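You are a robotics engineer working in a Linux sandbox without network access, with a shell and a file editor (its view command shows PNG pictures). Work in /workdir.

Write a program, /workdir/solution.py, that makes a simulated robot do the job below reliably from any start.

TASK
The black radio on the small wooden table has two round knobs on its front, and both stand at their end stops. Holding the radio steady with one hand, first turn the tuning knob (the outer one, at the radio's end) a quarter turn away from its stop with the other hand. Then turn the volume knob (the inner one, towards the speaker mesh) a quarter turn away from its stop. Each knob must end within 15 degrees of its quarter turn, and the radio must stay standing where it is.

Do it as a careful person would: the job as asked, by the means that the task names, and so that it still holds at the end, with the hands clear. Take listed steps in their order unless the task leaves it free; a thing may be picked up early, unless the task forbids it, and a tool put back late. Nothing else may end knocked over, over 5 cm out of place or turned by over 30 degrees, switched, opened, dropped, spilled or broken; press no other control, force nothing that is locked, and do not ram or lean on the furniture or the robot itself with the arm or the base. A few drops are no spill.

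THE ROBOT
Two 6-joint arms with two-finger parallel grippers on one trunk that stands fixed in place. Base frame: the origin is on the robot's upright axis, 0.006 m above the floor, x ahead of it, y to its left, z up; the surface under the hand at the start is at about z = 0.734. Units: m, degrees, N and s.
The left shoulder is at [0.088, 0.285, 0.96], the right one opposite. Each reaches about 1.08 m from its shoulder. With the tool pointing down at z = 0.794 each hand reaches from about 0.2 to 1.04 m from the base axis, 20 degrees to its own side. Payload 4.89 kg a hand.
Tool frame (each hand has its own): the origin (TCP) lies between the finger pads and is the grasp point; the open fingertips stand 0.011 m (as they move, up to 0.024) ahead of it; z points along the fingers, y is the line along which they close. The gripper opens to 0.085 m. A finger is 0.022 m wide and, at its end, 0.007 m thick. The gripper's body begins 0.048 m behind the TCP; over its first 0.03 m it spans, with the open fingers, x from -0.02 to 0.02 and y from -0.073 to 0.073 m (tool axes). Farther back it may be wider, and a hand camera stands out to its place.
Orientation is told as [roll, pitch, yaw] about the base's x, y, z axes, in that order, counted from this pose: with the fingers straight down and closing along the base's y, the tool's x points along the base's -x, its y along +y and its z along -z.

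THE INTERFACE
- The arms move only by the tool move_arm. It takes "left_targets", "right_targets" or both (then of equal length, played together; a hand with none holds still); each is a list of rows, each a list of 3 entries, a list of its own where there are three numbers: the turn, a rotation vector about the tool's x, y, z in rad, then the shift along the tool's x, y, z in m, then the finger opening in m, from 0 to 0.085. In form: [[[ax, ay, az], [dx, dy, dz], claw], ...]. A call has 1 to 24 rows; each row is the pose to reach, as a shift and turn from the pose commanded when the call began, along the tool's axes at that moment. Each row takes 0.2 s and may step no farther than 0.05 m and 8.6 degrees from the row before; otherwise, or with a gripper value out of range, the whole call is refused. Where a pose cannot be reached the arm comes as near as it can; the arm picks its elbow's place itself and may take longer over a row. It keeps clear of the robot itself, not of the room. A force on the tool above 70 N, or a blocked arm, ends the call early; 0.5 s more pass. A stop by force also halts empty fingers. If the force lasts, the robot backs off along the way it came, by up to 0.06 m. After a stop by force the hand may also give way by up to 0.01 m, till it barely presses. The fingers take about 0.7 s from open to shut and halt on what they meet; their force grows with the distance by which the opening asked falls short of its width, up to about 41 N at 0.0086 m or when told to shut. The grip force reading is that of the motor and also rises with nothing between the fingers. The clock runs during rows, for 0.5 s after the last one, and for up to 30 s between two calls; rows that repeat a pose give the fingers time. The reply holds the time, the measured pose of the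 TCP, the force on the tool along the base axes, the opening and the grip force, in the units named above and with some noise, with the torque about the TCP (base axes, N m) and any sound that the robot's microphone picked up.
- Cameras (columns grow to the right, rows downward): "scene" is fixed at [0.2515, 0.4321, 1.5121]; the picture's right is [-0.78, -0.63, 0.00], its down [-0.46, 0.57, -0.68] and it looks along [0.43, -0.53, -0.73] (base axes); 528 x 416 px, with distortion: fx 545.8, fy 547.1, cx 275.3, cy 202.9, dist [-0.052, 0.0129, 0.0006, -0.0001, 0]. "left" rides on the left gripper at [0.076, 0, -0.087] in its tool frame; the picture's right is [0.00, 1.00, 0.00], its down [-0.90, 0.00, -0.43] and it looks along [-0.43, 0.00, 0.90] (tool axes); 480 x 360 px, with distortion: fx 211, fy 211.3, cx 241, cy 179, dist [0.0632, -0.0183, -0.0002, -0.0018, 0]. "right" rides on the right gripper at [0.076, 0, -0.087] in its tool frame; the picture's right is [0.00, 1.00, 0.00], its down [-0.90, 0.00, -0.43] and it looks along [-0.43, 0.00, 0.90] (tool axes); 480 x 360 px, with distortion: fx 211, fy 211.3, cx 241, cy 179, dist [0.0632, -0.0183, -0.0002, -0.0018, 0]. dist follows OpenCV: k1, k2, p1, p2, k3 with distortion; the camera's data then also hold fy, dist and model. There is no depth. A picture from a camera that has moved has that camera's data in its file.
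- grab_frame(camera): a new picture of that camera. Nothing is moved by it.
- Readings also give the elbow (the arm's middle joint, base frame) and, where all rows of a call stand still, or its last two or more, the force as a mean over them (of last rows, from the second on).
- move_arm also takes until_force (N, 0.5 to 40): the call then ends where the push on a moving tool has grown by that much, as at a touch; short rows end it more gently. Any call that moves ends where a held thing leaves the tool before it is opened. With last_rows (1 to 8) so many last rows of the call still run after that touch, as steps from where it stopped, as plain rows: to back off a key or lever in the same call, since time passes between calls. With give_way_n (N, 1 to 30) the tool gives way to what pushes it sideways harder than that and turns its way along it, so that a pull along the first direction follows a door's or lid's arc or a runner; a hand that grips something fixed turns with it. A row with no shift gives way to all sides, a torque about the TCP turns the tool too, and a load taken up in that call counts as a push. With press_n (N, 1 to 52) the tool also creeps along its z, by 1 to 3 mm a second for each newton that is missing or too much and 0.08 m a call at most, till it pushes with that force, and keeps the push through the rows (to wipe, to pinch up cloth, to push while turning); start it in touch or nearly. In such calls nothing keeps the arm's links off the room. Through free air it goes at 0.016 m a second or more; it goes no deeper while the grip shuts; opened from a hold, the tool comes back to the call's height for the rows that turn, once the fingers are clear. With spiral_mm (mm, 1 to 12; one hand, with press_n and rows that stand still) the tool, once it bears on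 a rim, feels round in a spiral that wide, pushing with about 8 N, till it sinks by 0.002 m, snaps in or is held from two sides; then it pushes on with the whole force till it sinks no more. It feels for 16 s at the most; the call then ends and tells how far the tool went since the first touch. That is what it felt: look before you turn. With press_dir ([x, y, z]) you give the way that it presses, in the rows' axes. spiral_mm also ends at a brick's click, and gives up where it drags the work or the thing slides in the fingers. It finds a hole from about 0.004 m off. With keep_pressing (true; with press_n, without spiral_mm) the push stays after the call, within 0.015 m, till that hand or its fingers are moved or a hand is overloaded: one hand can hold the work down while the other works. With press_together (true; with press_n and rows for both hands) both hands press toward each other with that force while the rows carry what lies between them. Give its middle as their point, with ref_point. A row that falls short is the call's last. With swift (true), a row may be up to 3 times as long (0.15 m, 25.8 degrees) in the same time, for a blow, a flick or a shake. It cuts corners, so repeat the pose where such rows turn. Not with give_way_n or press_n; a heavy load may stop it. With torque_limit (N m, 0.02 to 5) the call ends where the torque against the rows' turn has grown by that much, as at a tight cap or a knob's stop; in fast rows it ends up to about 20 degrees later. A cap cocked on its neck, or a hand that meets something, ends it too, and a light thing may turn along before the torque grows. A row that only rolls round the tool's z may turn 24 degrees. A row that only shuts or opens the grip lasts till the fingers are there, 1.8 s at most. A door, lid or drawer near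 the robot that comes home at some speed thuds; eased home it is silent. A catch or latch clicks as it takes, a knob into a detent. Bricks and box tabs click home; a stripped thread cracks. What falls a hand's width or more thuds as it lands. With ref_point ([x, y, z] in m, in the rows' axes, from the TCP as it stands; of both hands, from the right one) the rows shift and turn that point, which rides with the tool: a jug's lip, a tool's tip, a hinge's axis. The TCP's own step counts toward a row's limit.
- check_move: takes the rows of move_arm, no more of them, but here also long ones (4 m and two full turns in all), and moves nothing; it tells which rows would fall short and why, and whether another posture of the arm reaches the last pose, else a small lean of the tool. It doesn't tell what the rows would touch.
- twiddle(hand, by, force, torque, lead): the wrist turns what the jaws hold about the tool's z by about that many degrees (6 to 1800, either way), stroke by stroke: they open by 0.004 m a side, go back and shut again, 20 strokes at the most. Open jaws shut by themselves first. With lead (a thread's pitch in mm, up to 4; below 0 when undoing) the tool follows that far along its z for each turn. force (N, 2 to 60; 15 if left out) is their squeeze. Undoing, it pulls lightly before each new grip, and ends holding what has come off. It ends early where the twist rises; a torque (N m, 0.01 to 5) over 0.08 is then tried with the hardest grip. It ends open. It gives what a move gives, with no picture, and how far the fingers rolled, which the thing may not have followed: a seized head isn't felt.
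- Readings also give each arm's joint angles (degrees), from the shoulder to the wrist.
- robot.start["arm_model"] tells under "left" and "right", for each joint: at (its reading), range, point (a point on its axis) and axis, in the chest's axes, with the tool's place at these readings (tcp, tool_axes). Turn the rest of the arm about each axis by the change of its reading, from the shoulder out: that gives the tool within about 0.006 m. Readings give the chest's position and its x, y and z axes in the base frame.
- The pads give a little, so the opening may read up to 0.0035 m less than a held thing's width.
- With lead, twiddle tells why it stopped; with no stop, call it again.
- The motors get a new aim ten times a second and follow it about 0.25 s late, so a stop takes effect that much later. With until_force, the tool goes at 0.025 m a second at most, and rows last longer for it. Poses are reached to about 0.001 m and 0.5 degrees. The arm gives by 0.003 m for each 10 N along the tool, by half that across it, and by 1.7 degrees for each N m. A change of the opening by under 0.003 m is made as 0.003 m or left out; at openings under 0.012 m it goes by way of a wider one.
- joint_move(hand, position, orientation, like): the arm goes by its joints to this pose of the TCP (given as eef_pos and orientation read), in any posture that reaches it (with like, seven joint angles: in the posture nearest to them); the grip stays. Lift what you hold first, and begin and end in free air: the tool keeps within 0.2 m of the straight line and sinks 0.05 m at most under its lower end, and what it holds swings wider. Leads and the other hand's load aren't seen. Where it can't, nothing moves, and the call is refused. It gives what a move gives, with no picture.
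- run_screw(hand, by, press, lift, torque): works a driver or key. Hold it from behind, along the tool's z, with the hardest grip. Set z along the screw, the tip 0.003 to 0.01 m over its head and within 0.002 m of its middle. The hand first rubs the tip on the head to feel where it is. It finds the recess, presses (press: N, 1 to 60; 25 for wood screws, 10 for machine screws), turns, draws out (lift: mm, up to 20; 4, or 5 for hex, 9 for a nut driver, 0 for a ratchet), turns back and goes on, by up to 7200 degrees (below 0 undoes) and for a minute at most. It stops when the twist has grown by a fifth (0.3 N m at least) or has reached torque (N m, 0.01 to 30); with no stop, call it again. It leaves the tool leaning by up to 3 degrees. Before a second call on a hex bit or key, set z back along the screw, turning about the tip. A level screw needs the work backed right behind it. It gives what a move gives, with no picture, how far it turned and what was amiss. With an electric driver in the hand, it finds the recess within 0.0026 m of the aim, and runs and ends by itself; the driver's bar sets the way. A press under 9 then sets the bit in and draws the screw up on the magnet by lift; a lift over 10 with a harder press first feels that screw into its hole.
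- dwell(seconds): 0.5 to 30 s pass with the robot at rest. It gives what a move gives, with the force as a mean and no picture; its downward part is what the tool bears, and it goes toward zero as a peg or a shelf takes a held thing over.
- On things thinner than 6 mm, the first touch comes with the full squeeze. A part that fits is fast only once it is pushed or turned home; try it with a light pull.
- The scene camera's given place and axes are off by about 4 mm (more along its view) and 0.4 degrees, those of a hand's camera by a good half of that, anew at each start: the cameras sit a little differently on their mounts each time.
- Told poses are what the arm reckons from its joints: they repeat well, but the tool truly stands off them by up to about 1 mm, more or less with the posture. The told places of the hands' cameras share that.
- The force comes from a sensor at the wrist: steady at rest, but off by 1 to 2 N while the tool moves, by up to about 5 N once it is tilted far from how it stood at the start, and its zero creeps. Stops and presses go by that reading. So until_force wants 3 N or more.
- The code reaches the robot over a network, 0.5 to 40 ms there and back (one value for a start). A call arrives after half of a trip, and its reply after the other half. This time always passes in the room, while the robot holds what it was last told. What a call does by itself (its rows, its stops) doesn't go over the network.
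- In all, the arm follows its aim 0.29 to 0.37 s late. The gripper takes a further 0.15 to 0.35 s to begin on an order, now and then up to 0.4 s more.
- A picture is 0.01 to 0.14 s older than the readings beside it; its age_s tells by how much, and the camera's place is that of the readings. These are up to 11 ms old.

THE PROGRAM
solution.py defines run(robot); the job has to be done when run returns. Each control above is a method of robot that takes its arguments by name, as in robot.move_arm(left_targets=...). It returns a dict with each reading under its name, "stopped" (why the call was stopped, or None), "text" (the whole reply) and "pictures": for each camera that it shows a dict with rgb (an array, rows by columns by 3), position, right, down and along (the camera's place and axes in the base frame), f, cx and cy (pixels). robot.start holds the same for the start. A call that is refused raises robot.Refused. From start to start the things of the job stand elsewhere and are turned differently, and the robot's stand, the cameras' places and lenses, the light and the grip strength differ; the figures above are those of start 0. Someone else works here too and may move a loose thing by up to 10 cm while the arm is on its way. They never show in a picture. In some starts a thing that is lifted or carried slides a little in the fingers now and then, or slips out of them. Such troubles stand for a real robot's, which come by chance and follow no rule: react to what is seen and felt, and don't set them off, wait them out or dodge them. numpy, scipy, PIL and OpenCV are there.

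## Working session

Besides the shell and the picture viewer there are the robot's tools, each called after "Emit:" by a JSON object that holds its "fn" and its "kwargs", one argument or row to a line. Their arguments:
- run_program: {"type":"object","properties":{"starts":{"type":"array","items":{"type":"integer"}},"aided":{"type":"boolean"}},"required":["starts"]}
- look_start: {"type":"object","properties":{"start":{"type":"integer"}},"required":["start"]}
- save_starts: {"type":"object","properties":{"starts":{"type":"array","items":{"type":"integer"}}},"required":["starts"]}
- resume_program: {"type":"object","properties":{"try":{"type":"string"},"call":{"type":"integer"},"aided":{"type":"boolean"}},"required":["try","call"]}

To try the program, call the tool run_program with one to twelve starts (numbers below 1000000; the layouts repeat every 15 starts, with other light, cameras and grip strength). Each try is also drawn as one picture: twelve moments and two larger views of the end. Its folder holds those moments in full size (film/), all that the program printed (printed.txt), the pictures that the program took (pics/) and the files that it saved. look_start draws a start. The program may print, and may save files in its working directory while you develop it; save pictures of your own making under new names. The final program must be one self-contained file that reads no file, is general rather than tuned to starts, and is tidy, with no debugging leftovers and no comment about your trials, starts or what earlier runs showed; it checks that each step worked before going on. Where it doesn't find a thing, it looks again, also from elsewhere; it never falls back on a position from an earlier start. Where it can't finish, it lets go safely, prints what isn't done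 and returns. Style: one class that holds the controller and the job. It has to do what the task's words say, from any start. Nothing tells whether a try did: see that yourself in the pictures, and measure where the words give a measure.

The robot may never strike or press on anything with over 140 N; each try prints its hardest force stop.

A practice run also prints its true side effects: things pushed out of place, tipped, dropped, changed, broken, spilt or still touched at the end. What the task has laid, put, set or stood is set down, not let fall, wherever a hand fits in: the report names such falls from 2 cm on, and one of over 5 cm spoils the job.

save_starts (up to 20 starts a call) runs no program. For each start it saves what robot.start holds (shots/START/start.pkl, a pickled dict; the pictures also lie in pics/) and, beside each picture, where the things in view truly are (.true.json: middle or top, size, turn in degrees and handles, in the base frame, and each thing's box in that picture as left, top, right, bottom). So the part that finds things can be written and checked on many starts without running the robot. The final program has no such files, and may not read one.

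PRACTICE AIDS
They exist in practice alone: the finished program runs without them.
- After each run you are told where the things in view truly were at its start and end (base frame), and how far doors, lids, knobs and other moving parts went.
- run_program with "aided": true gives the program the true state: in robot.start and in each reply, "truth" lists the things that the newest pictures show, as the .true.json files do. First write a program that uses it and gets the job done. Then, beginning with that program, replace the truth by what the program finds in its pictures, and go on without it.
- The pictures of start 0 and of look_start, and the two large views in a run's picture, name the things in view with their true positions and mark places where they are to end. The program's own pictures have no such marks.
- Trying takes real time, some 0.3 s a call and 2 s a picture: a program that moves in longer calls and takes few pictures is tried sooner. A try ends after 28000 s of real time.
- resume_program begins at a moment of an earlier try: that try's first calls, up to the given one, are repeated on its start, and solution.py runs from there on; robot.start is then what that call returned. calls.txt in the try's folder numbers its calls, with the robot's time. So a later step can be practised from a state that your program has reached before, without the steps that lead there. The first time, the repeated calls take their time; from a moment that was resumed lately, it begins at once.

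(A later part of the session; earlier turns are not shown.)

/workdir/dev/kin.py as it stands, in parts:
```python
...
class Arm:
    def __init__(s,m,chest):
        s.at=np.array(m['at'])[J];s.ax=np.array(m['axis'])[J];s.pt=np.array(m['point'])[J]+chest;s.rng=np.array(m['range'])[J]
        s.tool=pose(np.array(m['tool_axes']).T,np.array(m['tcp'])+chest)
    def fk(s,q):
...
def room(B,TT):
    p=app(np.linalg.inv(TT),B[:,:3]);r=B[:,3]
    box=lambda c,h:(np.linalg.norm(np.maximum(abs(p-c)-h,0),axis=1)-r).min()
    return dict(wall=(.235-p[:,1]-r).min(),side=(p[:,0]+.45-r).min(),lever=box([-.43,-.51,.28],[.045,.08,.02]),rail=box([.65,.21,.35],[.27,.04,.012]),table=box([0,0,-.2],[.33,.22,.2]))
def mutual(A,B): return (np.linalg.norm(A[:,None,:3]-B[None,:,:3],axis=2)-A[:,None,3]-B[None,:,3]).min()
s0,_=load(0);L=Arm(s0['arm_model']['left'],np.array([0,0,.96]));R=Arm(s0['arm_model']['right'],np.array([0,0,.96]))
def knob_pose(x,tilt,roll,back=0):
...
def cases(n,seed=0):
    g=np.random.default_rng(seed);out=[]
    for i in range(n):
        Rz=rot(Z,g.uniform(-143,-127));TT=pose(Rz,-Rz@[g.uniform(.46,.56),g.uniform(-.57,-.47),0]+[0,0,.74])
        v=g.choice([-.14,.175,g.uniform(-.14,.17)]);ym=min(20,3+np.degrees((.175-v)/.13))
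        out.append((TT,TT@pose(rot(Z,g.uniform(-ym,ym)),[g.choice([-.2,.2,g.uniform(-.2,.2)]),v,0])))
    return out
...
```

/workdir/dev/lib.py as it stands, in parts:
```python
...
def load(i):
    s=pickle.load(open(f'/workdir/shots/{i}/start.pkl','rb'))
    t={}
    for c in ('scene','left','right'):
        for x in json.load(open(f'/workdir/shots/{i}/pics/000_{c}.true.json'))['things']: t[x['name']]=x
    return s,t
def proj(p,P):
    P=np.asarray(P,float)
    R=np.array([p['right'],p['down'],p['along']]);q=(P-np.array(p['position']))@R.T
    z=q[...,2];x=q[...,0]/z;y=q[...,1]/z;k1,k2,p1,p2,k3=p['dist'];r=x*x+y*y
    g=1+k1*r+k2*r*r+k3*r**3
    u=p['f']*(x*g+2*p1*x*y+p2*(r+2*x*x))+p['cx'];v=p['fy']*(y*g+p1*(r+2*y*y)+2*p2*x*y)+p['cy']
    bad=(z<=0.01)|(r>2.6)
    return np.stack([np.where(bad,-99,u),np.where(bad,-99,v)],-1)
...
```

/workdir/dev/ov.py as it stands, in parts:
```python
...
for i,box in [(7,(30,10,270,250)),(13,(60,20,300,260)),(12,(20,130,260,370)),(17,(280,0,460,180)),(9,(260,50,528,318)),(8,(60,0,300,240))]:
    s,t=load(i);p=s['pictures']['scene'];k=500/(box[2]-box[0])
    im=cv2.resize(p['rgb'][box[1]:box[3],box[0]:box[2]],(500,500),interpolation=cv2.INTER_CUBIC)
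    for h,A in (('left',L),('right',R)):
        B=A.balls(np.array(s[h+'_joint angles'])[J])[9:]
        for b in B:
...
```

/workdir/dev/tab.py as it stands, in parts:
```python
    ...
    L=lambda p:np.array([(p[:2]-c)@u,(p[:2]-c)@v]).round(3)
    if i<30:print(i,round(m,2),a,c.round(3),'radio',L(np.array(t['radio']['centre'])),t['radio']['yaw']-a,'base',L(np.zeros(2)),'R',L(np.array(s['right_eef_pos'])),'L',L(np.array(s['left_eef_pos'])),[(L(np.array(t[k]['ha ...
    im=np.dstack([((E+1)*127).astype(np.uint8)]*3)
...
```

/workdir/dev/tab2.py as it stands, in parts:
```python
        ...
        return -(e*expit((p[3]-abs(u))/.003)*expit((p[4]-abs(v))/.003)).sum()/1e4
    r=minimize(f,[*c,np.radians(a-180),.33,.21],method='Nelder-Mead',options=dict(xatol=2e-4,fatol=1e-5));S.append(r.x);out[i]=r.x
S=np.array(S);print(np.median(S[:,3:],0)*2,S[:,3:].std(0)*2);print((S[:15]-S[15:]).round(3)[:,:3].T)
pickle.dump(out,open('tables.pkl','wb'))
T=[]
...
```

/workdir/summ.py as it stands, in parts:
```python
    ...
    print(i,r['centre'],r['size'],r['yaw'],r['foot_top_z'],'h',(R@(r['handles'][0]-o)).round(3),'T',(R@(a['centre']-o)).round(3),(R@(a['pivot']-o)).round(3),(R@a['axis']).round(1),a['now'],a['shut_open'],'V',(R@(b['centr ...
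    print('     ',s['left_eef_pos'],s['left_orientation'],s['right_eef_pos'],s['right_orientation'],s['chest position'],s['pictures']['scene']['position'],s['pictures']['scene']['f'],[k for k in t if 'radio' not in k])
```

View /workdir/t.png

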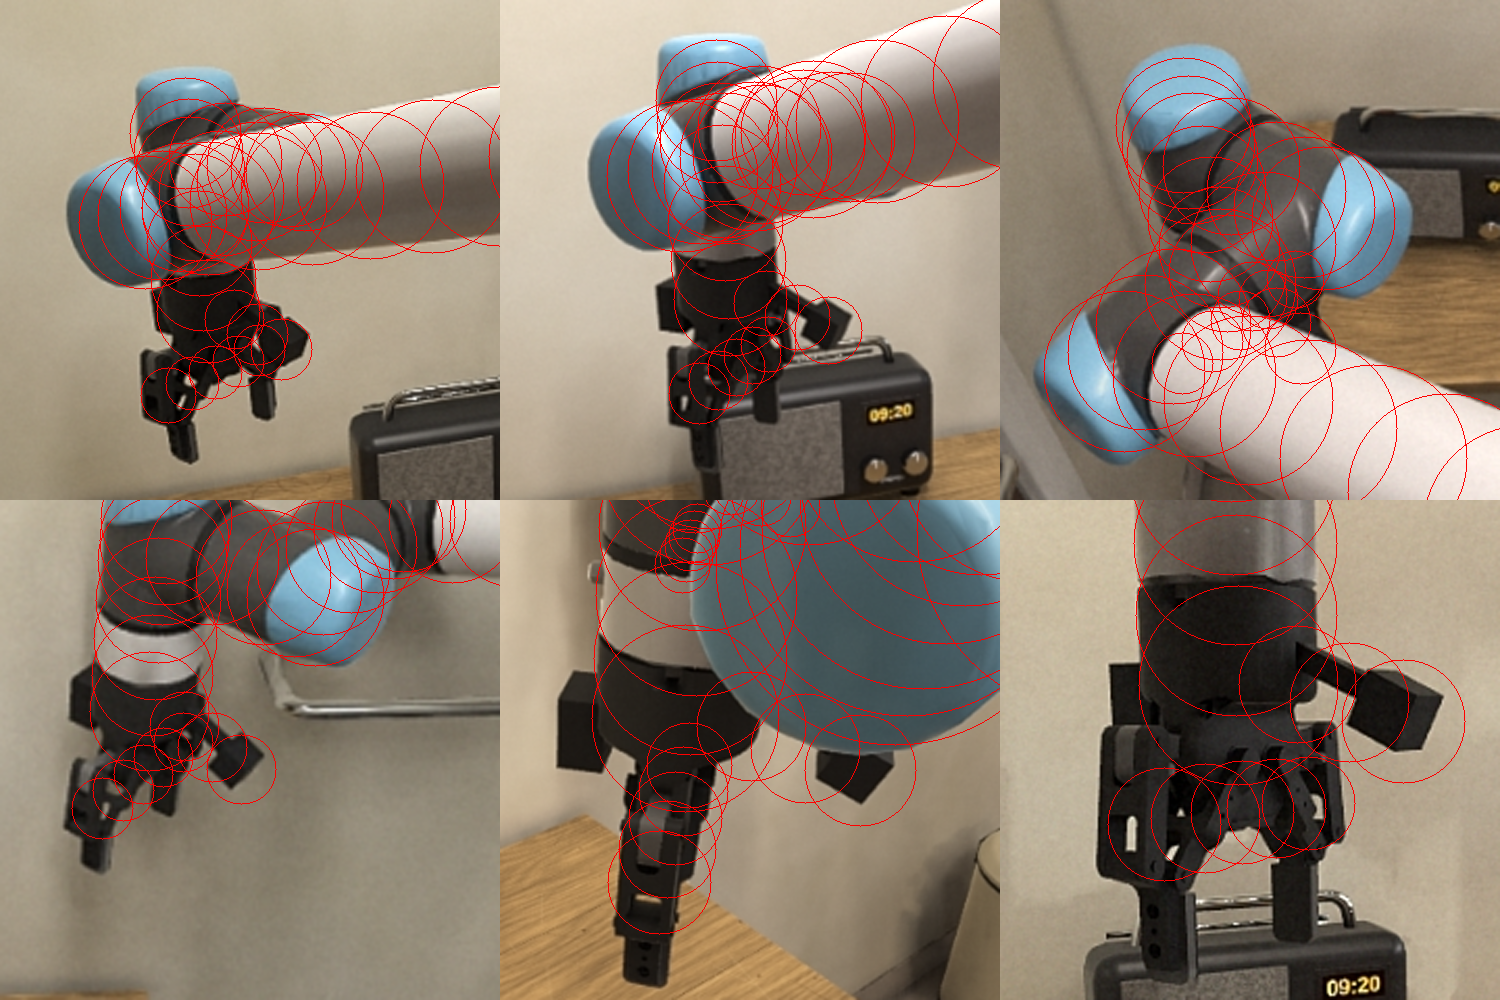

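```bash
cd /workdir; cat > solution.py <<'E'
"""Hold the radio by its handle; turn its tuning knob, then its volume knob, a quarter turn.

The right hand holds. The left hand looks and turns. Lengths are in m, angles in degrees.
Table frame: origin in the middle of the top, y towards the wall behind it, z up.
Radio frame: origin under its middle, x towards the end with the knobs, y to its back, z up.
Knob angles and rolls count clockwise, as seen from the front.
"""
import itertools

import cv2
import numpy as np
from numpy.linalg import inv, norm
from scipy.ndimage import gaussian_filter1d
from scipy.optimize import least_squares, minimize
from scipy.spatial.transform import Rotation
from scipy.special import expit

X, Y, Z = np.eye(3)
TURNER, HOLDER = "left", "right"
JOINTS = [0, 1, 3, 4, 5, 6]
FINGERS_DOWN = np.diag([-1.0, 1.0, -1.0])

# The table and what surrounds it, as boxes (middle, half size) in the table frame.
TABLE_HEIGHT = 0.74
TABLE_HALF = np.array([0.33, 0.215])
ROOM = np.array([
    [[0.0, 0.0, -0.2], [0.33, 0.22, 0.19]],      # table
    [[0.0, 0.735, 0.0], [2.0, 0.5, 2.0]],        # wall behind
    [[-0.945, 0.0, 0.0], [0.5, 2.0, 2.0]],       # wall with the door
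    [[-0.43, -0.51, 0.28], [0.045, 0.08, 0.02]],  # door lever
    [[0.65, 0.21, 0.35], [0.27, 0.04, 0.015]],   # towel rail
])
AMPLE_ROOM = 0.04

# The radio's shape, in its own frame.
BODY = np.array([[[0.0, 0.0, 0.078], [0.13, 0.043, 0.078]],
                 [[0.0, 0.0, 0.174], [0.098, 0.008, 0.018]]])
FRONT_Y = -0.0437
MESH_X, MESH_Z = (-0.1119, 0.0194), (0.0276, 0.1373)
DIGITS_X, DIGITS_Z = (0.052, 0.098), (0.106, 0.120)
KNOBS = {"tuning": 0.0988, "volume": 0.052}
KNOB_Z, KNOB_RIM_Y, POINTER_Y, KNOB_RADIUS = 0.0558, -0.058, -0.0595, 0.013
HANDLE_Z = 0.184

QUARTER, TOLERANCE = 90.0, 7.0
WIDE, ROUND_KNOB, ROUND_HANDLE = 0.085, 0.036, 0.036
TOUCH_FORCE, STOP_TORQUE = 10.0, 0.35

# Hand camera's error: shift (m), turn (rad) and the spread of bright edges (pixels).
MOUNT_SIGMA = np.array([0.003, 0.003, 0.003, 0.005, 0.005, 0.005, 0.2])


def turn(axis, degrees):
    return cv2.Rodrigues(axis / norm(axis) * np.radians(degrees))[0]


def pose(rotation=np.eye(3), position=(0, 0, 0)):
    matrix = np.eye(4)
    matrix[:3, :3], matrix[:3, 3] = rotation, position
    return matrix


def shift(*position):
    return pose(position=position)


def carry(frame, points):
    return np.asarray(points, float) @ frame[:3, :3].T + frame[:3, 3]


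def difference(start, goal):
    """Rotation vector and shift that lead from start to goal, in start's axes."""
    step = inv(start) @ goal
    return Rotation.from_matrix(step[:3, :3]).as_rotvec(), step[:3, 3]


def line(waypoints, step=0.02):
    """Poses in small steps from the first waypoint through the others."""
    poses = []
    for start, goal in zip(waypoints, waypoints[1:]):
        rotation, offset = difference(start, goal)
        count = 1 + int(max(norm(offset) / step, np.degrees(norm(rotation)) / 6))
        poses += [start @ pose(cv2.Rodrigues(rotation * part)[0], offset * part)
                  for part in np.arange(1, count + 1) / count]
    return poses


class RadioJob:
    """The controller and the job. A step that fails raises RuntimeError with the reason."""

    def __init__(self, robot):
        self.robot = robot
        self.reading = robot.start
        self.arms = {hand: self.arm_model(hand) for hand in (TURNER, HOLDER)}
        self.aim = {hand: self.tool(hand) for hand in self.arms}
        self.opening = {hand: WIDE for hand in self.arms}
        self.way_out = {}
        self.mount = np.zeros(7)
        self.table = None
        self.radio = None
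        self.stop_angle = {}
        self.direction = {knob: 1 for knob in KNOBS}
        self.turned = {knob: 0.0 for knob in KNOBS}

    # ----- Arm geometry -----

    def arm_model(self, hand):
        model = self.robot.start["arm_model"][hand]
        chest = pose(np.transpose(self.reading["chest axes"]), self.reading["chest position"])
        arm = {key: np.array(model[key])[JOINTS] for key in ("at", "range", "axis", "point")}
        arm["axis"] = arm["axis"] @ chest[:3, :3].T
        arm["point"] = carry(chest, arm["point"])
        arm["tool"] = chest @ pose(np.transpose(model["tool_axes"]), model["tcp"])
        return arm

    def tool(self, hand):
        rotation = Rotation.from_euler("xyz", self.reading[hand + "_orientation"], degrees=True)
        return pose(rotation.as_matrix() @ FINGERS_DOWN, self.reading[hand + "_eef_pos"])

    def joints(self, hand):
        return np.array(self.reading[hand + "_joint angles"], float)[JOINTS]

    def forward(self, hand, joints):
        """The tool's pose, and each joint's axis and place."""
        arm, frame, axes, points = self.arms[hand], np.eye(4), [], []
        for axis, point, angle in zip(arm["axis"], arm["point"], joints - arm["at"]):
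            axes.append(frame[:3, :3] @ axis)
            points.append(carry(frame, point))
            rotation = turn(axis, angle)
            frame = frame @ pose(rotation, point - rotation @ point)
        return frame @ arm["tool"], np.array(axes), np.array(points)

    def solve(self, hand, goal, seed):
        """Joint angles for goal in seed's posture, off limits and straight joints; or None."""
        joints, (low, high) = seed.copy(), self.arms[hand]["range"].T
        for _ in range(25):
            tool, axes, points = self.forward(hand, joints)
            twist = cv2.Rodrigues(goal[:3, :3] @ tool[:3, :3].T)[0].ravel()
            error = np.r_[goal[:3, 3] - tool[:3, 3], 0.3 * twist]
            if norm(error) < 5e-4:
                bent = joints[2] > 18 and joints[4] * np.sign(seed[4]) > 14
                return joints if bent and np.all((joints > low + 4) & (joints < high - 4)) else None
            slope = np.vstack([np.cross(axes, tool[:3, 3] - points).T, 0.3 * axes.T])
            step = np.degrees(np.linalg.solve(slope.T @ slope + 1e-5 * np.eye(6), slope.T @ error))
            joints += step * min(1, 20 / abs(step).max())
        return None

    def hull(self, hand, joints):
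        """Balls (x, y, z, radius) that cover the arm and the hand, but for the fingers."""
        tool, _, (_, shoulder, elbow, wrist1, wrist2, _) = self.forward(hand, joints)
        wrist3 = carry(tool, [0, 0, -0.242])
        out = (wrist1 - wrist2) / norm(wrist1 - wrist2)
        rods = [(shoulder, elbow - 0.131 * out, 0.06, 6), (elbow - 0.15 * out, elbow, 0.07, 3),
                (elbow, wrist1, 0.042, 10), (wrist1, wrist2, 0.042, 4), (wrist2, wrist3, 0.042, 4)]
        for start, end, radius, count in (([0, 0, -0.242], [0, 0, -0.115], 0.042, 5),
                                          ([-0.035, 0, -0.11], [0.08, 0, -0.095], 0.025, 5),
                                          ([0, -0.05, -0.06], [0, 0.05, -0.06], 0.021, 5),
                                          ([0, -0.04, -0.03], [0, 0.04, -0.03], 0.015, 2)):
            rods.append((carry(tool, start), carry(tool, end), radius, count))
        balls = [np.c_[np.linspace(a, b, count), [radius] * count] for a, b, radius, count in rods]
        caps = [wrist1 + 0.02 * out, wrist2 + 0.18 * (wrist2 - wrist3), carry(tool, [0, 0, -0.26])]
        return np.vstack(balls + [np.c_[caps, [0.054] * 3]])

    def sweep(self, hand, poses):
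        """The arm's hulls along these poses, or None if it cannot follow them."""
        joints, hulls = self.joints(hand), []
        for goal in poses:
            joints = self.solve(hand, goal, joints)
            if joints is None:
                return None
            hulls.append(self.hull(hand, joints))
        return np.vstack(hulls)

    @staticmethod
    def gap_to_boxes(balls, frame, boxes):
        outside = abs(carry(inv(frame), balls[:, None, :3]) - boxes[:, 0]) - boxes[:, 1]
        return (norm(np.maximum(outside, 0), axis=2) - balls[:, 3:]).min()

    def clearance(self, hand, poses, other=None):
        """The least gap to the room and to the other arm (or its given hulls) along poses."""
        balls = self.sweep(hand, poses)
        if balls is None:
            return -np.inf
        if other is None:
            partner = HOLDER if hand == TURNER else TURNER
            other = self.hull(partner, self.joints(partner))
        apart = norm(balls[:, None, :3] - other[:, :3], axis=2) - balls[:, 3:] - other[:, 3]
        return min(apart.min(), self.gap_to_boxes(balls, self.table, ROOM))

    # ----- Motion -----

    def follow(self, hand, poses, opening=None, **limits):
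        """Lead a hand through poses. Returns why it did not get to the last one, or None."""
        if opening is not None:
            self.opening[hand] = opening
        poses = poses + poses[-1:] * 2
        for first in range(0, len(poses), 24):
            part = poses[first:first + 24]
            steps = [difference(self.aim[hand], goal) for goal in part]
            rows = [[spin.tolist(), offset.tolist(), self.opening[hand]] for spin, offset in steps]
            self.reading = self.robot.move_arm(**{hand + "_targets": rows}, **limits)
            self.aim[hand] = part[-1]
            trouble = self.reading["stopped"] or self.off_aim(hand)
            if trouble:
                self.aim[hand] = self.tool(hand)
                return trouble
        return None

    def off_aim(self, hand):
        rotation, offset = difference(self.aim[hand], self.tool(hand))
        if norm(offset) > 0.008 or np.degrees(norm(rotation)) > 4:
            return f"it fell short by {norm(offset):.3f} m"
        return None

    def move(self, hand, *waypoints, step=0.02, **options):
        trouble = self.follow(hand, line([self.aim[hand], *waypoints], step), **options)
        if trouble:
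            raise RuntimeError(f"the {hand} hand did not get through: {trouble}")

    def is_free(self, hand, *waypoints):
        """Whether the way leaves a gap all along, or at least gets no tighter than it is."""
        here = self.aim[hand]
        gap = self.clearance(hand, line([here, *waypoints]))
        return gap > min(0.003, self.clearance(hand, [here]) - 0.003)

    def travel(self, hand, *waypoints, **options):
        if not self.is_free(hand, *waypoints):
            raise RuntimeError(f"the {hand} arm has no free way")
        self.move(hand, *waypoints, **options)

    def set_jaws(self, hand, opening):
        """Open or shut the fingers; returns the width at which they come to rest."""
        width = np.inf
        for _ in range(4):
            self.follow(hand, [self.aim[hand]], opening)
            before, width = width, self.reading[hand + "_gripper_width"]
            if abs(width - opening) < 0.001 or abs(width - before) < 0.0005:
                break
        return width

    def release(self, hand):
        """Open a hand that is at the radio, and draw it back the way it came."""
        if hand in self.way_out:
            opening, waypoints = self.way_out[hand]
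            if self.set_jaws(hand, opening) < opening - 0.005:
                raise RuntimeError(f"the {hand} hand does not open")
            self.move(hand, *waypoints, step=0.01)
            del self.way_out[hand]

    def park(self, hand, place):
        """Rise above the radio's height, then wait over this place with the fingers down."""
        x, y, z = carry(inv(self.table), self.aim[hand][:3, 3])
        goal = pose(FINGERS_DOWN, carry(self.table, place))
        raised = pose(self.aim[hand][:3, :3], carry(self.table, [x, min(y, 0.1), max(z, 0.27)]))
        self.travel(hand, *([raised, goal] if self.is_free(hand, raised, goal) else [goal]))

    def go_to_lookout(self, x, y, z, yaw):
        """Face the table from a distance, with the wrist swung over so that it rides high."""
        goal = self.table @ pose(turn(Z, yaw) @ self.facing(20), [x, y, z])
        if self.joints(TURNER)[4] < 0:
            self.travel(TURNER, goal, opening=WIDE)
            return
        self.park(TURNER, [0.0, -0.42, 0.33])
        joints = self.solve(TURNER, goal, np.array([0.0, 0.0, 120.0, 10.0, -60.0, 0.0]))
        if joints is None:
            raise RuntimeError("the place to look from is out of reach")
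        angles = Rotation.from_matrix(goal[:3, :3] @ FINGERS_DOWN).as_euler("xyz", degrees=True)
        self.reading = self.robot.joint_move(
            hand=TURNER, position=goal[:3, 3].tolist(), orientation=angles.tolist(),
            like=np.insert(joints, 2, 0).tolist())
        self.aim[TURNER] = goal
        trouble = self.reading["stopped"] or self.off_aim(TURNER)
        if trouble:
            self.aim[TURNER] = self.tool(TURNER)
            raise RuntimeError(f"the wrist did not swing over: {trouble}")

    # ----- Poses at the radio -----

    @staticmethod
    def facing(tilt, roll=0):
        """Tool axes: pointing along y with the camera on top, tilted down, then rolled about y."""
        return turn(Y, roll) @ turn(X, -tilt) @ np.column_stack([Z, X, Y])

    def at_front(self, x, roll=0, back=0, up=0, tilt=17):
        """The turning hand with its fingertips round a knob at x, or drawn back from there."""
        fingertips = pose(self.facing(tilt, roll), [x, FRONT_Y - 0.0062 - back, KNOB_Z + up])
        return self.radio @ fingertips @ shift(-0.002, 0, -0.0235)

    def inspection_pose(self):
        return self.at_front(0.075, back=0.05, up=0.005)

    def way_to_handle(self, x, lean, pitch):
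        """The holding hand above, before and on the handle, leaning to the front and the end."""
        axes = turn(X, lean) @ turn(Y, pitch) @ np.column_stack([X, -Y, -Z])
        grasp = self.radio @ pose(axes, [x, 0, HANDLE_Z]) @ shift(0, 0, -0.012)
        return [shift(0, 0, 0.04) @ grasp @ shift(0, 0, -0.06), grasp @ shift(0, 0, -0.045), grasp]

    def plan(self):
        """Choose the way to the handle and the rolls of a stroke that leave the arms most room."""
        ways = [self.way_to_handle(x, lean, pitch) for lean, pitch, x in
                itertools.product((0, 10, 20, 28, 35, 42), (0, 15, 30, 40), (0.0, 0.04))]
        best = (-np.inf, None, None)
        for rolls, cost in (((-45, 45), 0), ((-23, 23), 0.01), ((0, 46), 0.012), ((-46, 0), 0.012)):
            work = [self.inspection_pose()] + [self.at_front(x, roll, back) for x in KNOBS.values()
                                               for back in (0.035, 0) for roll in np.linspace(*rolls, 3)]
            turner = self.sweep(TURNER, work)
            if turner is None:
                continue
            limit = min(AMPLE_ROOM, self.gap_to_boxes(turner, self.table, ROOM[1:]))
            for way in ways:
                if limit - cost <= best[0]:
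                    break
                gap = min(limit, self.clearance(HOLDER, way[-1:], turner))
                if gap - cost > best[0]:
                    gap = min(gap, self.clearance(HOLDER, line([self.aim[HOLDER], *way], 0.04)))
                if gap - cost > best[0] and gap > 0.004:
                    best = (gap - cost, way, rolls)
        if best[1] is None:
            raise RuntimeError("the arms have no room to work at the radio")
        return best[1:]

    # ----- Pictures -----

    @staticmethod
    def make_view(picture):
        """A picture freed of its distortion, with its camera's matrix and pose."""
        lens = np.array([[picture["f"], 0, picture["cx"]],
                         [0, picture.get("fy", picture["f"]), picture["cy"]], [0, 0, 1]], float)
        rgb = np.asarray(picture["rgb"], np.float32)
        maps = cv2.initUndistortRectifyMap(lens, np.array(picture.get("dist", np.zeros(5)), float),
                                           None, lens, rgb.shape[1::-1], cv2.CV_32FC1)
        rgb = cv2.remap(rgb, *maps, cv2.INTER_CUBIC, borderMode=cv2.BORDER_REPLICATE).clip(0, 255)
        axes = np.column_stack([picture[key] for key in ("right", "down", "along")])
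        return {"rgb": rgb, "grey": rgb.mean(axis=2), "lens": lens,
                "pose": pose(axes, picture["position"])}

    def look(self, camera=TURNER):
        return self.make_view(self.robot.grab_frame(camera=camera)["pictures"][camera])

    @staticmethod
    def projection(view, mount):
        camera = view["pose"] @ pose(cv2.Rodrigues(mount[3:6])[0], mount[:3])
        return view["lens"] @ inv(camera)[:3]

    def pixels(self, view, points, mount=np.zeros(7)):
        rays = carry(self.projection(view, mount), points)
        return np.clip(rays[..., :2] / np.maximum(rays[..., 2:], 1e-6), -1e4, 1e4)

    @staticmethod
    def sample(image, pixels):
        return cv2.remap(image, pixels.astype(np.float32), None, cv2.INTER_CUBIC)

    @staticmethod
    def wood(view):
        """Per pixel: 1 for the table's wood, below 0 for anything else that is lit, 0 for dark."""
        rgb = cv2.GaussianBlur(view["rgb"], (0, 0), 0.8) + 4
        yellow, lit = np.log(rgb[..., 1] / rgb[..., 2]), rgb[..., 1] > 60
        likely = yellow[lit & (yellow > 0.3)]
        level = np.median(likely) if likely.size > 800 else 0.42
        return (lit * np.where(yellow > level - 0.1, 1, -0.9)).astype(np.float32)

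    def find_table(self, views, height):
        """Fit the table's top to the wood seen at this height; tells whether it was found."""
        cell, size = 0.005, 400
        x, y = np.meshgrid(np.arange(size) * cell - 0.3, np.arange(size) * cell - 1.0)
        level = np.dstack([x, y, np.full_like(x, height)])
        votes = sum(self.sample(self.wood(view), self.pixels(view, level)) for view in views)
        window = tuple(int(side) for side in 2 * TABLE_HALF / cell)
        found = []
        for yaw in range(0, 180, 3):
            spin = cv2.getRotationMatrix2D((size / 2, size / 2), yaw, 1)
            means = cv2.blur(cv2.warpAffine(votes, spin, (size, size)), window)
            _, score, _, spot = cv2.minMaxLoc(means)
            middle = cv2.invertAffineTransform(spin) @ [*spot, 1] * cell + level[0, 0, :2]
            found.append((score, *middle, np.radians(yaw)))
        score, *guess = max(found)
        if score < 0.3:
            return False
        near = np.hypot(x - guess[0], y - guess[1]) < 0.5
        points, weights = level[near], votes[near]

        def frame(values):
            return pose(turn(Z, np.degrees(values[2])), [*values[:2], height])

        def misfit(values):
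            inside = TABLE_HALF - abs(carry(inv(frame(values)), points)[:, :2])
            return -np.mean(weights * expit(inside / 0.003).prod(axis=1))

        simplex = guess + np.vstack([np.zeros(3), 0.02 * np.eye(3)])
        table = frame(minimize(misfit, guess, method="Nelder-Mead",
                               options={"initial_simplex": simplex, "xatol": 5e-4}).x)
        self.table = table if table[:3, 1] @ table[:3, 3] > 0 else table @ pose(turn(Z, 180))
        return True

    def search_radio(self, view):
        """The pose on the table at which a sketch of the radio's front best matches the view."""
        cell = 0.003
        x, z = np.meshgrid(np.arange(-0.12, 0.121, cell), np.arange(0.15, 0.02, -cell))
        sketch = np.zeros(x.shape, np.float32)
        for (left, right), (low, high) in ((MESH_X, MESH_Z), (DIGITS_X, DIGITS_Z)):
            sketch[(x > left) & (x < right) & (z > low) & (z < high)] = 1
        for knob_x in KNOBS.values():
            sketch[np.hypot(x - knob_x, z - KNOB_Z + 0.012) < KNOB_RADIUS] = 1  # seen from above
        sketch = cv2.GaussianBlur(sketch, (0, 0), 1)
        image = cv2.GaussianBlur(np.log(view["grey"] + 20), (0, 0), 1)
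        projection, found = self.projection(view, self.mount), []
        for yaw, depth in itertools.product(range(-48, 49, 4), np.arange(-0.3, 0.3, 0.008)):
            corner = self.table @ pose(turn(Z, yaw)) @ shift(-0.42, depth, 0.195)
            plane = projection @ np.column_stack([cell * corner[:, 0], -cell * corner[:, 2], corner[:, 3]])
            strip = cv2.warpPerspective(image, plane, (280, len(sketch) + 30),
                                        flags=cv2.INTER_LINEAR | cv2.WARP_INVERSE_MAP,
                                        borderMode=cv2.BORDER_REPLICATE)
            match = cv2.matchTemplate(strip, sketch, cv2.TM_CCOEFF_NORMED)
            _, score, _, (column, row) = cv2.minMaxLoc(match)
            found.append((score, corner @ shift(column * cell - x[0, 0], -FRONT_Y, -row * cell - z[0, 0])))
        return max(found, key=lambda entry: entry[0])[1]

    @staticmethod
    def outline():
        """Points on the edges of the mesh and the knobs, with their outward normals."""
        marks = []
        for side, sign in enumerate((-1, 1)):
            marks += [([MESH_X[side], FRONT_Y, z], sign * X) for z in np.linspace(*MESH_Z, 16)[1:-1]]
            marks += [([x, FRONT_Y, MESH_Z[side]], sign * Z) for x in np.linspace(*MESH_X, 18)[1:-1]]
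        for x, angle in itertools.product(KNOBS.values(), range(60, 301, 20)):
            normal = turn(Y, angle) @ Z
            marks.append(([x, KNOB_RIM_Y, KNOB_Z] + KNOB_RADIUS * normal, normal))
        return np.swapaxes(marks, 0, 1)

    def find_edges(self, view, radio, reach):
        """Look for a step from bright to dark within reach pixels of each point of the outline.

        Returns the points, pixels and picture normals of those found, and how many were in view.
        """
        points, normals = self.outline()
        spots, ahead, outside = (self.pixels(view, carry(radio, points + offset), self.mount)
                                 for offset in (0, 0.0015 * np.cross(normals, Y), 0.001 * normals))
        along = ahead - spots
        across = along[:, ::-1] * [1, -1] / (norm(along, axis=1, keepdims=True) + 1e-9)
        across *= np.sign(np.sum(across * (outside - spots), axis=1, keepdims=True))
        steps = np.arange(-reach - 3, reach + 3.1, 0.25)
        lines = spots[:, None] + steps[:, None] * across[:, None]
        profile = np.mean([self.sample(view["grey"], lines + part * along[:, None])
                           for part in np.linspace(-1, 1, 5)], axis=0)
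        fall = -4 * gaussian_filter1d(profile, 3, order=1, axis=1)
        peak = fall[:, 12:-12].argmax(axis=1) + 12
        before, top, after = (fall[np.arange(len(peak)), peak + k] for k in (-1, 0, 1))
        distance = steps[peak] + 0.125 * (before - after) / np.minimum(before - 2 * top + after, -1e-6)
        above_fingers = [view["grey"].shape[1] - 18, view["lens"][1, 2] + 0.1 * view["lens"][1, 1]]
        in_view = np.all((spots > 18) & (spots < above_fingers), axis=1)
        good = in_view & (top > np.maximum(before, after)) & (top > 3)
        return points[good], (spots + distance[:, None] * across)[good], across[good], in_view.sum()

    def fit_radio(self, views, guess, calibrate=False):
        """Fit the radio's pose, and on request the camera's error, to the edges in the views.

        The result is kept only if the outline lies on edges in every view; tells whether it does.
        """
        def unpack(values):
            radio = guess @ pose(turn(Z, np.degrees(values[3])), values[:3])
            return radio, values[4:] if calibrate else self.mount

        def errors(values):
            radio, mount = unpack(values)
            return [np.sum((self.pixels(view, carry(radio, points), mount) - spots) * across, axis=1)
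                    + mount[6] for view, (points, spots, across, _) in zip(views, edges)]

        def residuals(values):
            return np.concatenate(errors(values) + [0.5 * unpack(values)[1] / MOUNT_SIGMA])

        values, old_mount = np.r_[np.zeros(4), self.mount if calibrate else []], self.mount
        for reach in (9, 5, 3, 2):
            edges = [self.find_edges(view, unpack(values)[0], reach) for view in views]
            values = least_squares(residuals, values, loss="cauchy", f_scale=reach / 5, x_scale=0.003).x
            radio, self.mount = unpack(values)
        if any(np.sum(abs(error) < 0.8) < max(20, 0.65 * seen[3]) for error, seen in zip(errors(values), edges)):
            self.mount = old_mount
            return False
        self.radio = radio
        return True

    def read_pointer(self, view, knob):
        """The angle of the white line on a knob's face, or None if it does not stand out."""
        angles = np.arange(360)
        outward = Rotation.from_rotvec(np.outer(np.radians(angles), Y)).apply(Z)[:, None]
        spokes = [KNOBS[knob], POINTER_Y, KNOB_Z] + np.linspace(0.0035, 0.009, 8)[:, None] * outward
        blue = np.ascontiguousarray(view["rgb"][..., 2])
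        left, middle, right = (
            self.sample(blue, self.pixels(view, carry(self.radio, spokes + side * np.cross(Y, outward)), self.mount))
            for side in (-0.0028, 0, 0.0028))
        ridge = np.median(middle - np.maximum(left, right), axis=1)
        ridge = gaussian_filter1d(ridge, 3, mode="wrap")
        best = ridge.argmax()
        rival = np.roll(ridge, -best)[35:-35].max()
        return float(best) if ridge[best] > max(6, 2 * rival) else None

    # ----- The job -----

    def locate_table(self):
        views = [self.make_view(picture) for picture in self.robot.start["pictures"].values()]
        if not self.find_table(views, TABLE_HEIGHT):
            self.move(TURNER, shift(-0.03, 0, 0.04) @ self.aim[TURNER], until_force=TOUCH_FORCE)
            if not self.find_table([self.look(name) for name in ("scene", TURNER, HOLDER)], TABLE_HEIGHT):
                raise RuntimeError("the table is not to be seen")

    def locate_radio(self):
        """Find the radio from afar, then measure it and the camera's error from close by."""
        self.park(HOLDER, [0.28, 0.02, 0.33])
        for lookout in ((0.03, -0.3, 0.27, 8), (0.12, -0.27, 0.3, 18), (-0.05, -0.25, 0.33, 5)):
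            self.go_to_lookout(*lookout)
            views = [self.look()]
            if self.fit_radio(views, self.search_radio(views[0])):
                break
        else:
            raise RuntimeError("the radio is not to be seen")
        for x, roll, back, up, tilt in ((0.06, 15, 0.11, 0.1, 25), (0.05, 0, 0.075, 0.03, 6),
                                        (0.03, 60, 0.06, 0.05, 17), (0.1, -40, 0.06, 0.04, 17)):
            goal = self.at_front(x, roll, back, up, tilt)
            if self.clearance(TURNER, line([self.aim[TURNER], goal])) > 0.025:
                self.move(TURNER, goal)
                views.append(self.look())
                if not self.fit_radio(views, self.radio, calibrate=True):
                    raise RuntimeError("the radio is no longer seen where it stood")
        self.find_table([views[0], self.look(HOLDER)], self.radio[2, 3])

    def check_radio(self, allowed):
        """Measure the radio anew and make sure that it has not moved; returns the view."""
        before = self.radio
        for _ in range(2):
            view = self.look()
            if self.fit_radio([view], before):
                ends = [[-0.1, 0, 0.1], [0.1, 0, 0.1]]
                if norm(carry(self.radio, ends) - carry(before, ends), axis=1).max() < allowed:
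                    return view
        raise RuntimeError("the radio is no longer seen where it stood")

    def take_handle(self, way):
        above, before, grasp = way
        self.travel(HOLDER, above, opening=ROUND_HANDLE)
        self.check_radio(0.004)
        self.way_out[HOLDER] = (ROUND_HANDLE, [before, above])
        self.move(HOLDER, before, until_force=TOUCH_FORCE)
        self.check_radio(0.004)
        self.move(HOLDER, grasp, until_force=TOUCH_FORCE)
        self.check_radio(0.004)
        self.set_jaws(HOLDER, 0)
        self.check_hold()
        self.check_radio(0.01)

    def check_hold(self):
        if not 0.005 < self.reading[HOLDER + "_gripper_width"] < 0.026:
            raise RuntimeError("the handle is not in the fingers")

    def measure_knob(self, knob):
        """See how far the knob stands from its stop, from other places too if need be."""
        for goal in (self.inspection_pose(), self.at_front(KNOBS[knob], 20, 0.05, 0.03),
                     self.at_front(0.09, 0, 0.075, 0.02, 10)):
            self.travel(TURNER, goal, opening=ROUND_KNOB)
            angle = self.read_pointer(self.check_radio(0.01), knob)
            if angle is not None:
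                stop = self.stop_angle.setdefault(knob, angle)
                self.turned[knob] = (angle - stop + 180) % 360 - 180
                return
        raise RuntimeError(f"the {knob} knob's pointer cannot be read")

    def missing(self, knob):
        return self.direction[knob] * QUARTER - self.turned[knob]

    def stroke(self, knob, first, last):
        """Grip the knob at one roll, turn to the other and let go; tells whether it resisted."""
        x = KNOBS[knob]
        self.check_hold()
        self.travel(TURNER, self.at_front(x, first, 0.03), opening=ROUND_KNOB)
        self.way_out[TURNER] = (ROUND_KNOB, [self.aim[TURNER]])
        self.move(TURNER, self.at_front(x, first), step=0.004, until_force=TOUCH_FORCE)
        if abs(self.set_jaws(TURNER, 0) - 2 * KNOB_RADIUS) > 0.006:
            raise RuntimeError(f"the {knob} knob is not in the fingers")
        self.check_hold()
        rolls = np.linspace(first, last, 2 + int(abs(last - first) / 4.2))[1:]
        trouble = self.follow(TURNER, [self.at_front(x, roll) for roll in rolls], torque_limit=STOP_TORQUE)
        self.way_out[TURNER] = (ROUND_KNOB, [shift(*-0.03 * self.radio[:3, 1]) @ self.aim[TURNER]])
        self.release(TURNER)
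        return bool(trouble)

    def turn_knob(self, knob, rolls):
        """Turn stroke by stroke until the pointer stands a quarter turn from its stop."""
        middle, span = np.mean(rolls), np.ptp(rolls)
        self.measure_knob(knob)
        for _ in range(5):
            if abs(self.missing(knob)) <= TOLERANCE:
                return
            angle = np.clip(self.missing(knob), -span, span)
            resisted = self.stroke(knob, middle - angle / 2, middle + angle / 2)
            self.measure_knob(knob)
            if resisted and abs(self.turned[knob]) <= TOLERANCE:
                self.direction[knob] *= -1
        if abs(self.missing(knob)) > TOLERANCE:
            raise RuntimeError(f"the {knob} knob does not follow the fingers")

    def work(self):
        if self.table is None:
            self.locate_table()
        self.locate_radio()
        self.travel(TURNER, self.inspection_pose(), opening=ROUND_KNOB)
        self.check_radio(0.01)
        way, rolls = self.plan()
        self.take_handle(way)
        for knob in KNOBS:
            self.turn_knob(knob, rolls)
        self.release(HOLDER)
        for knob in KNOBS:
            self.measure_knob(knob)
            if abs(self.missing(knob)) > 1.5 * TOLERANCE:
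                raise RuntimeError(f"the {knob} knob has not kept its place")

    def withdraw(self):
        """Let go with both hands and draw the turning hand away from the radio."""
        for hand in (TURNER, HOLDER):
            try:
                self.release(hand)
            except (RuntimeError, self.robot.Refused) as trouble:
                print(f"While letting go: {trouble}.")
        if self.radio is not None and TURNER not in self.way_out:
            goal = self.at_front(0.075, 10, 0.09, 0.06)
            if self.is_free(TURNER, goal):
                self.follow(TURNER, line([self.aim[TURNER], goal]))

    def run(self):
        for _ in range(5):
            try:
                self.work()
            except (RuntimeError, self.robot.Refused) as trouble:
                print(f"Interrupted: {trouble}.")
            else:
                print("Done:", ", ".join(f"{knob} knob turned by {abs(angle):.0f} degrees"
                                         for knob, angle in self.turned.items()))
                return
            finally:
                self.withdraw()
        left = [f"the {knob} knob's quarter turn" for knob in KNOBS if abs(self.missing(knob)) > TOLERANCE]
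        print("Not done:", ", ".join(left) or "the last check of the radio")


def run(robot):
    RadioJob(robot).run()
E
cp solution.py dev/main.py
cat > dev/t_vis.py <<'E'
import pickle,glob,time,numpy as np
from main import *
from lib import load
class Rb: pass
np.set_printoptions(suppress=True,precision=2,linewidth=170)
for i in (0,8):
    rb=Rb();rb.start,t=load(i);j=RadioJob(rb);t0=time.time();j.locate_table();print(j.table[:3,3],time.time()-t0)
    r=t['radio'];TR=pose(turn(Z,r['yaw']),[*r['centre'][:2],r['foot_top_z'][0]])
    V=[j.make_view(l['pictures']['left']) for l in pickle.load(open(f'../runs/005_start{i}/log.pkl','rb')) if 'left' in l['pictures']]
    def err(T): a,b=difference(TR,T);return np.r_[b*1000,np.degrees(a[2])]
    t0=time.time();g=j.search_radio(V[0]);print('search',err(g),time.time()-t0)
    print(j.fit_radio(V[:1],g),err(j.radio))
    for ks in ([0,1],[0,1,2],[0,1,2,8],[0,1,2,8,6]):
        t0=time.time();print(j.fit_radio([V[k] for k in ks],j.radio,True),err(j.radio),j.mount*1000,time.time()-t0)
    R=j.radio
    for v in V: print(j.fit_radio([v],R),err(j.radio),[j.read_pointer(v,k) for k in KNOBS])
E
cd dev; python3 t_vis.py
```

```text
[ 0.72 -0.12  0.74] 0.15536928176879883
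search [-2.5  -2.63  4.   -0.46] 0.9778261184692383
True [-2.09 -2.28  4.3  -0.72]
True [-0.02  0.21  2.9  -0.49] [-0.01 -0.63  0.95  0.21  5.66 -1.35 80.51] 0.033410072326660156
True [ 0.64 -0.15  3.24 -0.47] [ 0.16 -1.12  0.34 -1.11  7.06 -1.35 77.8 ] 0.03824877738952637
True [ 0.04 -0.97  0.22 -0.35] [ -0.26   2.02   1.2   -0.21   6.91  -1.93 117.88] 0.0615842342376709
True [-0.15 -0.27  0.27 -0.32] [ -0.4    1.6    1.68   0.13   6.87  -2.59 120.99] 0.05940103530883789
True [ 0.01 -0.76  0.64 -0.43] [358.0, 359.0]
True [-0.23 -0.23  0.35 -0.37] [2.0, 0.0]
True [-0.04 -0.5   0.28 -0.33] [3.0, 0.0]
True [-0.13 -0.15  0.15 -0.47] [2.0, 358.0]
True [-0.03 -0.13  0.21 -0.44] [2.0, 358.0]
True [-0.19 -0.05  0.18 -0.59] [0.0, 354.0]
True [-0.   -0.06  0.18 -0.5 ] [11.0, 3.0]
False [-0.   -0.06  0.18 -0.5 ] [353.0, 218.0]
True [-0.12 -0.14  0.27 -0.4 ] [357.0, 353.0]
True [ 0.04 -0.11 -0.   -0.52] [None, 9.0]
True [-0.13 -0.14  0.13 -0.46] [6.0, 0.0]
True [-0.27  0.17 -0.15 -0.63] [358.0, 352.0]
True [-0.39  0.    0.23 -0.28] [8.0, 4.0]
True [-0.24 -0.57  0.56 -0.43] [4.0, 1.0]
[0.73 0.04 0.74] 0.15678811073303223
search [ 3.05  4.58 -6.   -0.25] 0.9828774929046631
True [ 1.95  0.01  0.15 -0.43]
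True [ 2.19  1.41 -2.16  0.15] [ -0.02  -1.52   0.39  -5.03   1.99  -7.82 149.68] 0.038556814193725586
True [ 2.07  2.2  -2.75  0.19] [  0.02  -1.06   0.98  -3.65   1.78  -7.53 182.08] 0.039481401443481445
True [0.24 4.46 0.53 0.2 ] [ -1.67  -5.05   0.73  -3.8    1.3   -7.56 188.01] 0.06701779365539551
True [0.87 1.93 0.76 0.27] [ -1.59  -3.97  -1.68  -5.03   3.17  -8.04 217.22] 0.06361842155456543
True [1.05 1.85 0.98 0.28] [1.0, 0.0]
True [0.9  1.68 0.74 0.13] [1.0, 0.0]
True [0.66 2.07 0.78 0.26] [5.0, 359.0]
True [0.82 1.99 0.27 0.19] [1.0, 358.0]
True [0.85 1.8  0.54 0.16] [1.0, 358.0]
True [1.21 1.74 0.63 0.17] [0.0, 355.0]
True [ 1.15  2.03  0.78 -0.03] [10.0, 3.0]
False [ 1.15  2.03  0.78 -0.03] [354.0, None]
True [0.91 1.9  0.72 0.31] [358.0, 352.0]
True [1.26 2.03 0.65 0.06] [None, 9.0]
True [0.9  1.82 0.77 0.2 ] [6.0, 0.0]
True [ 0.08  2.41 -0.03  0.02] [358.0, 353.0]
True [1.31 1.96 0.81 0.15] [11.0, 4.0]
True [ 0.94  1.47  1.06 -0.08] [4.0, 2.0]
```

```bash
cd /workdir/dev; cat > t_ptr.py <<'E'
import pickle,numpy as np,main
from main import *
from lib import load
class Rb: pass
D=[]
for i in (0,8):
    rb=Rb();rb.start,t=load(i);j=RadioJob(rb)
    r=t['radio'];TR=pose(turn(Z,r['yaw']),[*r['centre'][:2],r['foot_top_z'][0]])
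    V=[j.make_view(l['pictures']['left']) for l in pickle.load(open(f'../runs/005_start{i}/log.pkl','rb')) if 'left' in l['pictures']]
    V=[v for k,v in enumerate(V) if k not in (7,9)]
    print(j.fit_radio(V,TR,True));D.append((j,V))
for y in np.arange(-.057,-.0635,-.0005):
    main.POINTER_Y=y
    a=np.array([j.read_pointer(v,k) for j,V in D for v in V[1:] for k in KNOBS],float);a=(a+180)%360-180
    print(round(y,4),np.isnan(a).sum(),np.nanmean(a).round(1),np.nanstd(a).round(1))
E
python3 t_ptr.py
cat > t_plan.py <<'E'
import sys,time,copy,numpy as np,main,pickle
from main import *
from lib import load
from kin import cases
class Fake:
    class Refused(Exception): pass
    def __init__(s,start): s.start=start;s.r=dict(start);s.worst={}
    def put(s,h,q):
        j=s.j;T=j.forward(h,q)[0];s.r=dict(s.r)
        s.r[h+'_eef_pos']=T[:3,3];s.r[h+'_orientation']=Rotation.from_matrix(T[:3,:3]@FINGERS_DOWN).as_euler('xyz',degrees=True);s.r[h+'_joint angles']=np.insert(q,2,0)
        B=j.hull(h,q);o='left' if h=='right' else 'right';O=j.hull(o,np.array(s.r[o+'_joint angles'])[JOINTS])
        for k,v in ((h[0]+'tab',j.gap_to_boxes(B,j.table,ROOM[:1])),(h[0]+'room',j.gap_to_boxes(B,j.table,ROOM[1:])),(h[0]+'radio',j.gap_to_boxes(B,s.TR,BODY)),('mut',(norm(B[:,None,:3]-O[:,:3],axis=2)-B[:,3:]-O[:,3]).min())):
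            s.worst[k]=min(s.worst.get(k,9),v)
    def move_arm(s,**k):
        h='left' if 'left_targets' in k else 'right';q=s.j.joints(h)
        for a,b,w in k[h+'_targets']:
            q=s.j.solve(h,s.j.aim[h]@pose(Rotation.from_rotvec(a).as_matrix(),b),q)
            if q is None: raise RuntimeError('IK fails '+h)
            s.put(h,q)
        s.r[h+'_gripper_width']=max(w,.025 if h=='left' else .014);return s.r
    def joint_move(s,hand,position,orientation,like):
        for q in np.linspace(s.j.joints(hand),np.array(like)[JOINTS],20): s.put(hand,q)
        return s.r
    def dwell(s,seconds): return s.r
class Job(RadioJob):
    def look(s,c=None): return None
    def find_table(s,*a): return True
    def search_radio(s,v): return s.robot.TR
    def fit_radio(s,v,g,calibrate=False): s.radio=g;s.nv=max(getattr(s,'nv',0),len(v));return True
    def read_pointer(s,v,k): return s.ang[k]
    def stroke(s,k,a,b): s.ang[k]+=b-a;return super().stroke(k,a,b)
    def plan(s):
        t=time.time();s.p=super().plan();s.t=time.time()-t;return s.p
BODY = np.array([[[0.0, 0.0, 0.078], [0.13, 0.043, 0.078]],[[0.0, 0.0, 0.174], [0.098, 0.008, 0.018]]])
tabs=pickle.load(open('tables.pkl','rb'));C=[]
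for i in range(15):
    st,t=load(i);r=t['radio'];p=tabs[i];z=r['foot_top_z'][0]
    C.append((st,pose(turn(Z,np.degrees(p[2])),[*p[:2],z]),pose(turn(Z,r['yaw']),[*r['centre'][:2],z])))
for n,(TT,TR) in enumerate(cases(int(sys.argv[1]),1)): C.append((C[n%15][0],C[n%15][1],C[n%15][1]@inv(TT)@TR))
for n,(st,TT,TR) in enumerate(C):
    f=Fake(st);j=f.j=Job(f);f.TR=TR;j.table=TT;j.ang={k:0 for k in KNOBS};a,b=difference(TT,TR)
    try: j.work();j.withdraw();z=(inv(TR)@j.p[0][-1]);res=f'{j.p[1]} lean {np.degrees(np.arctan2(z[1,2],-z[2,2])):.0f} pitch {np.degrees(np.arcsin(-z[0,2])):.0f} t {j.t:.1f}'
    except RuntimeError as e: res='FAIL '+str(e)
    if n<15 or 'FAIL' in res or min(f.worst.values())<.012: print(n,b[:2].round(2),np.degrees(a[2]).round(),res,getattr(j,'nv',0),' '.join(f'{k}{v*1000:.0f}' for k,v in f.worst.items() if v<.045))
E
time python3 t_plan.py 45
```

```text
True
True
-0.057 0 1.7 14.4
-0.0575 0 1.3 12.7
-0.058 0 1.2 10.6
-0.0585 0 0.9 8.7
-0.059 0 0.7 6.7
-0.0595 0 0.6 4.8
-0.06 0 0.3 3.0
-0.0605 0 0.0 1.7
-0.061 0 -0.2 1.3
-0.0615 0 -0.5 2.3
-0.062 1 -0.7 3.6
-0.0625 5 -0.9 4.8
-0.063 17 -0.9 5.7
0 [-0.09 -0.1 ] -12.0 (-45, 45) lean 0 pitch -0 t 0.1 5 rradio32 ltab25 lradio44
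1 [-0.14 -0.03] -3.0 (-45, 45) lean 0 pitch 15 t 0.1 5 rradio31 ltab25 lradio44
2 [0.08 0.01] -12.0 (-45, 45) lean 0 pitch -0 t 0.1 5 rroom35 rradio32 ltab25 lradio44
3 [0.07 0.15] 3.0 (-45, 45) lean 28 pitch -0 t 0.2 5 rradio33 ltab25 lradio44
4 [0.08 0.06] -1.0 (-45, 45) lean 0 pitch -0 t 0.1 5 rroom37 rradio32 ltab25 lradio44
5 [0.07 0.13] 1.0 (-45, 45) lean 20 pitch -0 t 0.2 5 rroom-7 rradio32 ltab25 lradio44
6 [-0.18  0.11] -5.0 (-45, 45) lean 20 pitch 30 t 0.2 5 rradio24 ltab25 lradio44
7 [0.12 0.04] 0.0 (-45, 45) lean 0 pitch -0 t 0.1 5 rradio32 ltab25 lradio44
8 [-0.1   0.14] 5.0 (-45, 45) lean 28 pitch 0 t 0.3 5 rradio33 mut40 ltab25 lradio44
9 [0.01 0.18] -2.0 (-45, 45) lean 35 pitch 30 t 0.4 5 rroom31 rradio21 mut31 ltab25 lradio44
10 [-0.19 -0.05] 19.0 (-45, 45) lean 0 pitch 30 t 0.1 5 rradio26 ltab25 lradio44
11 [ 0.05 -0.06] 7.0 (-45, 45) lean 0 pitch -0 t 0.1 5 rradio32 ltab25 lradio44
12 [-0.08  0.02] -5.0 (-45, 45) lean 0 pitch -0 t 0.1 5 rradio32 ltab25 lradio44
13 [0.05 0.12] 0.0 (-45, 45) lean 20 pitch -0 t 0.2 5 rradio32 ltab25 lradio44
14 [ 0.  -0.1] -9.0 (-45, 45) lean 0 pitch -0 t 0.1 5 rradio32 ltab27 lradio44
20 [-0.2   0.17] 1.0 (-45, 45) lean 35 pitch 15 t 0.3 5 rroom-7 rradio25 mut31 ltab25 lradio44
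35 [ 0.2 -0.1] 11.0 (-45, 45) lean 0 pitch -0 t 0.1 5 rroom-7 rradio32 ltab25 lradio44
36 [0.2  0.18] -1.0 (-45, 45) lean 42 pitch 40 t 0.8 5 rroom37 rradio11 mut25 ltab25 lradio44
50 [0.2  0.17] 1.0 (-45, 45) lean 35 pitch 40 t 0.5 5 rroom-7 rradio17 mut30 ltab25 lradio44
51 [-0.2  -0.14] -17.0 (0, 46) lean 0 pitch 30 t 0.0 1 rradio26 lroom12 lradio44
56 [-0.2  -0.09] -17.0 FAIL the arms have no room to work at the radio 2 lroom6
real	0m41.444s
user	0m41.556s
sys	0m0.088s
```

```bash
cd /workdir/dev; sed -i 's/-0.0595, 0.013/-0.0608, 0.013/' main.py
cat > dbg.py <<'E'


class Spy:
    def __init__(s, robot):
        s.r = robot; s.start = robot.start; s.Refused = robot.Refused; s.log = []; s.lines = []
    def __getattr__(s, name):
        def call(**k):
            import inspect
            r = getattr(s.r, name)(**k); j = s.job
            who = [f.function for f in inspect.stack()[1:6] if f.function not in ('follow', 'move', 'travel', 'look')][:2]
            if name == 'grab_frame':
                s.log.append(dict(pic=r['pictures'][k['camera']], cam=k['camera'], who=who, radio=j.radio, mount=j.mount, table=j.table, truth=r.get('truth')))
                return r
            h = 'R' if 'right_targets' in k else 'L'
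            R = j.radio[:3, :3] if j.radio is not None else np.eye(3)
            f = lambda key, n: ' '.join(f'{v:.{n}f}' for v in np.array(r[key]) @ R)
            s.lines.append(f"{r['clock']} {h} {'/'.join(who)} w {r['left_gripper_width']} {r['right_gripper_width']} LF {f('left_ft_force',1)} LT {f('left_wrist_torque',2)} RF {f('right_ft_force',1)} RT {f('right_wrist_torque',2)} {r['stopped'] or ''} {[l for l in r['text'].split(chr(10)) if 'sound' in l or 'heard' in l] or ''}")
            return r
        return call


def run(robot):
    import pickle
    spy = Spy(robot); job = spy.job = RadioJob(spy)
    try:
        job.run()
    finally:
        open('trace.txt', 'w').write('\n'.join(spy.lines) + '\n')
        pickle.dump(spy.log, open('log.pkl', 'wb'))
E
cat main.py dbg.py > ../solution.py
```

```text
(no output)
```

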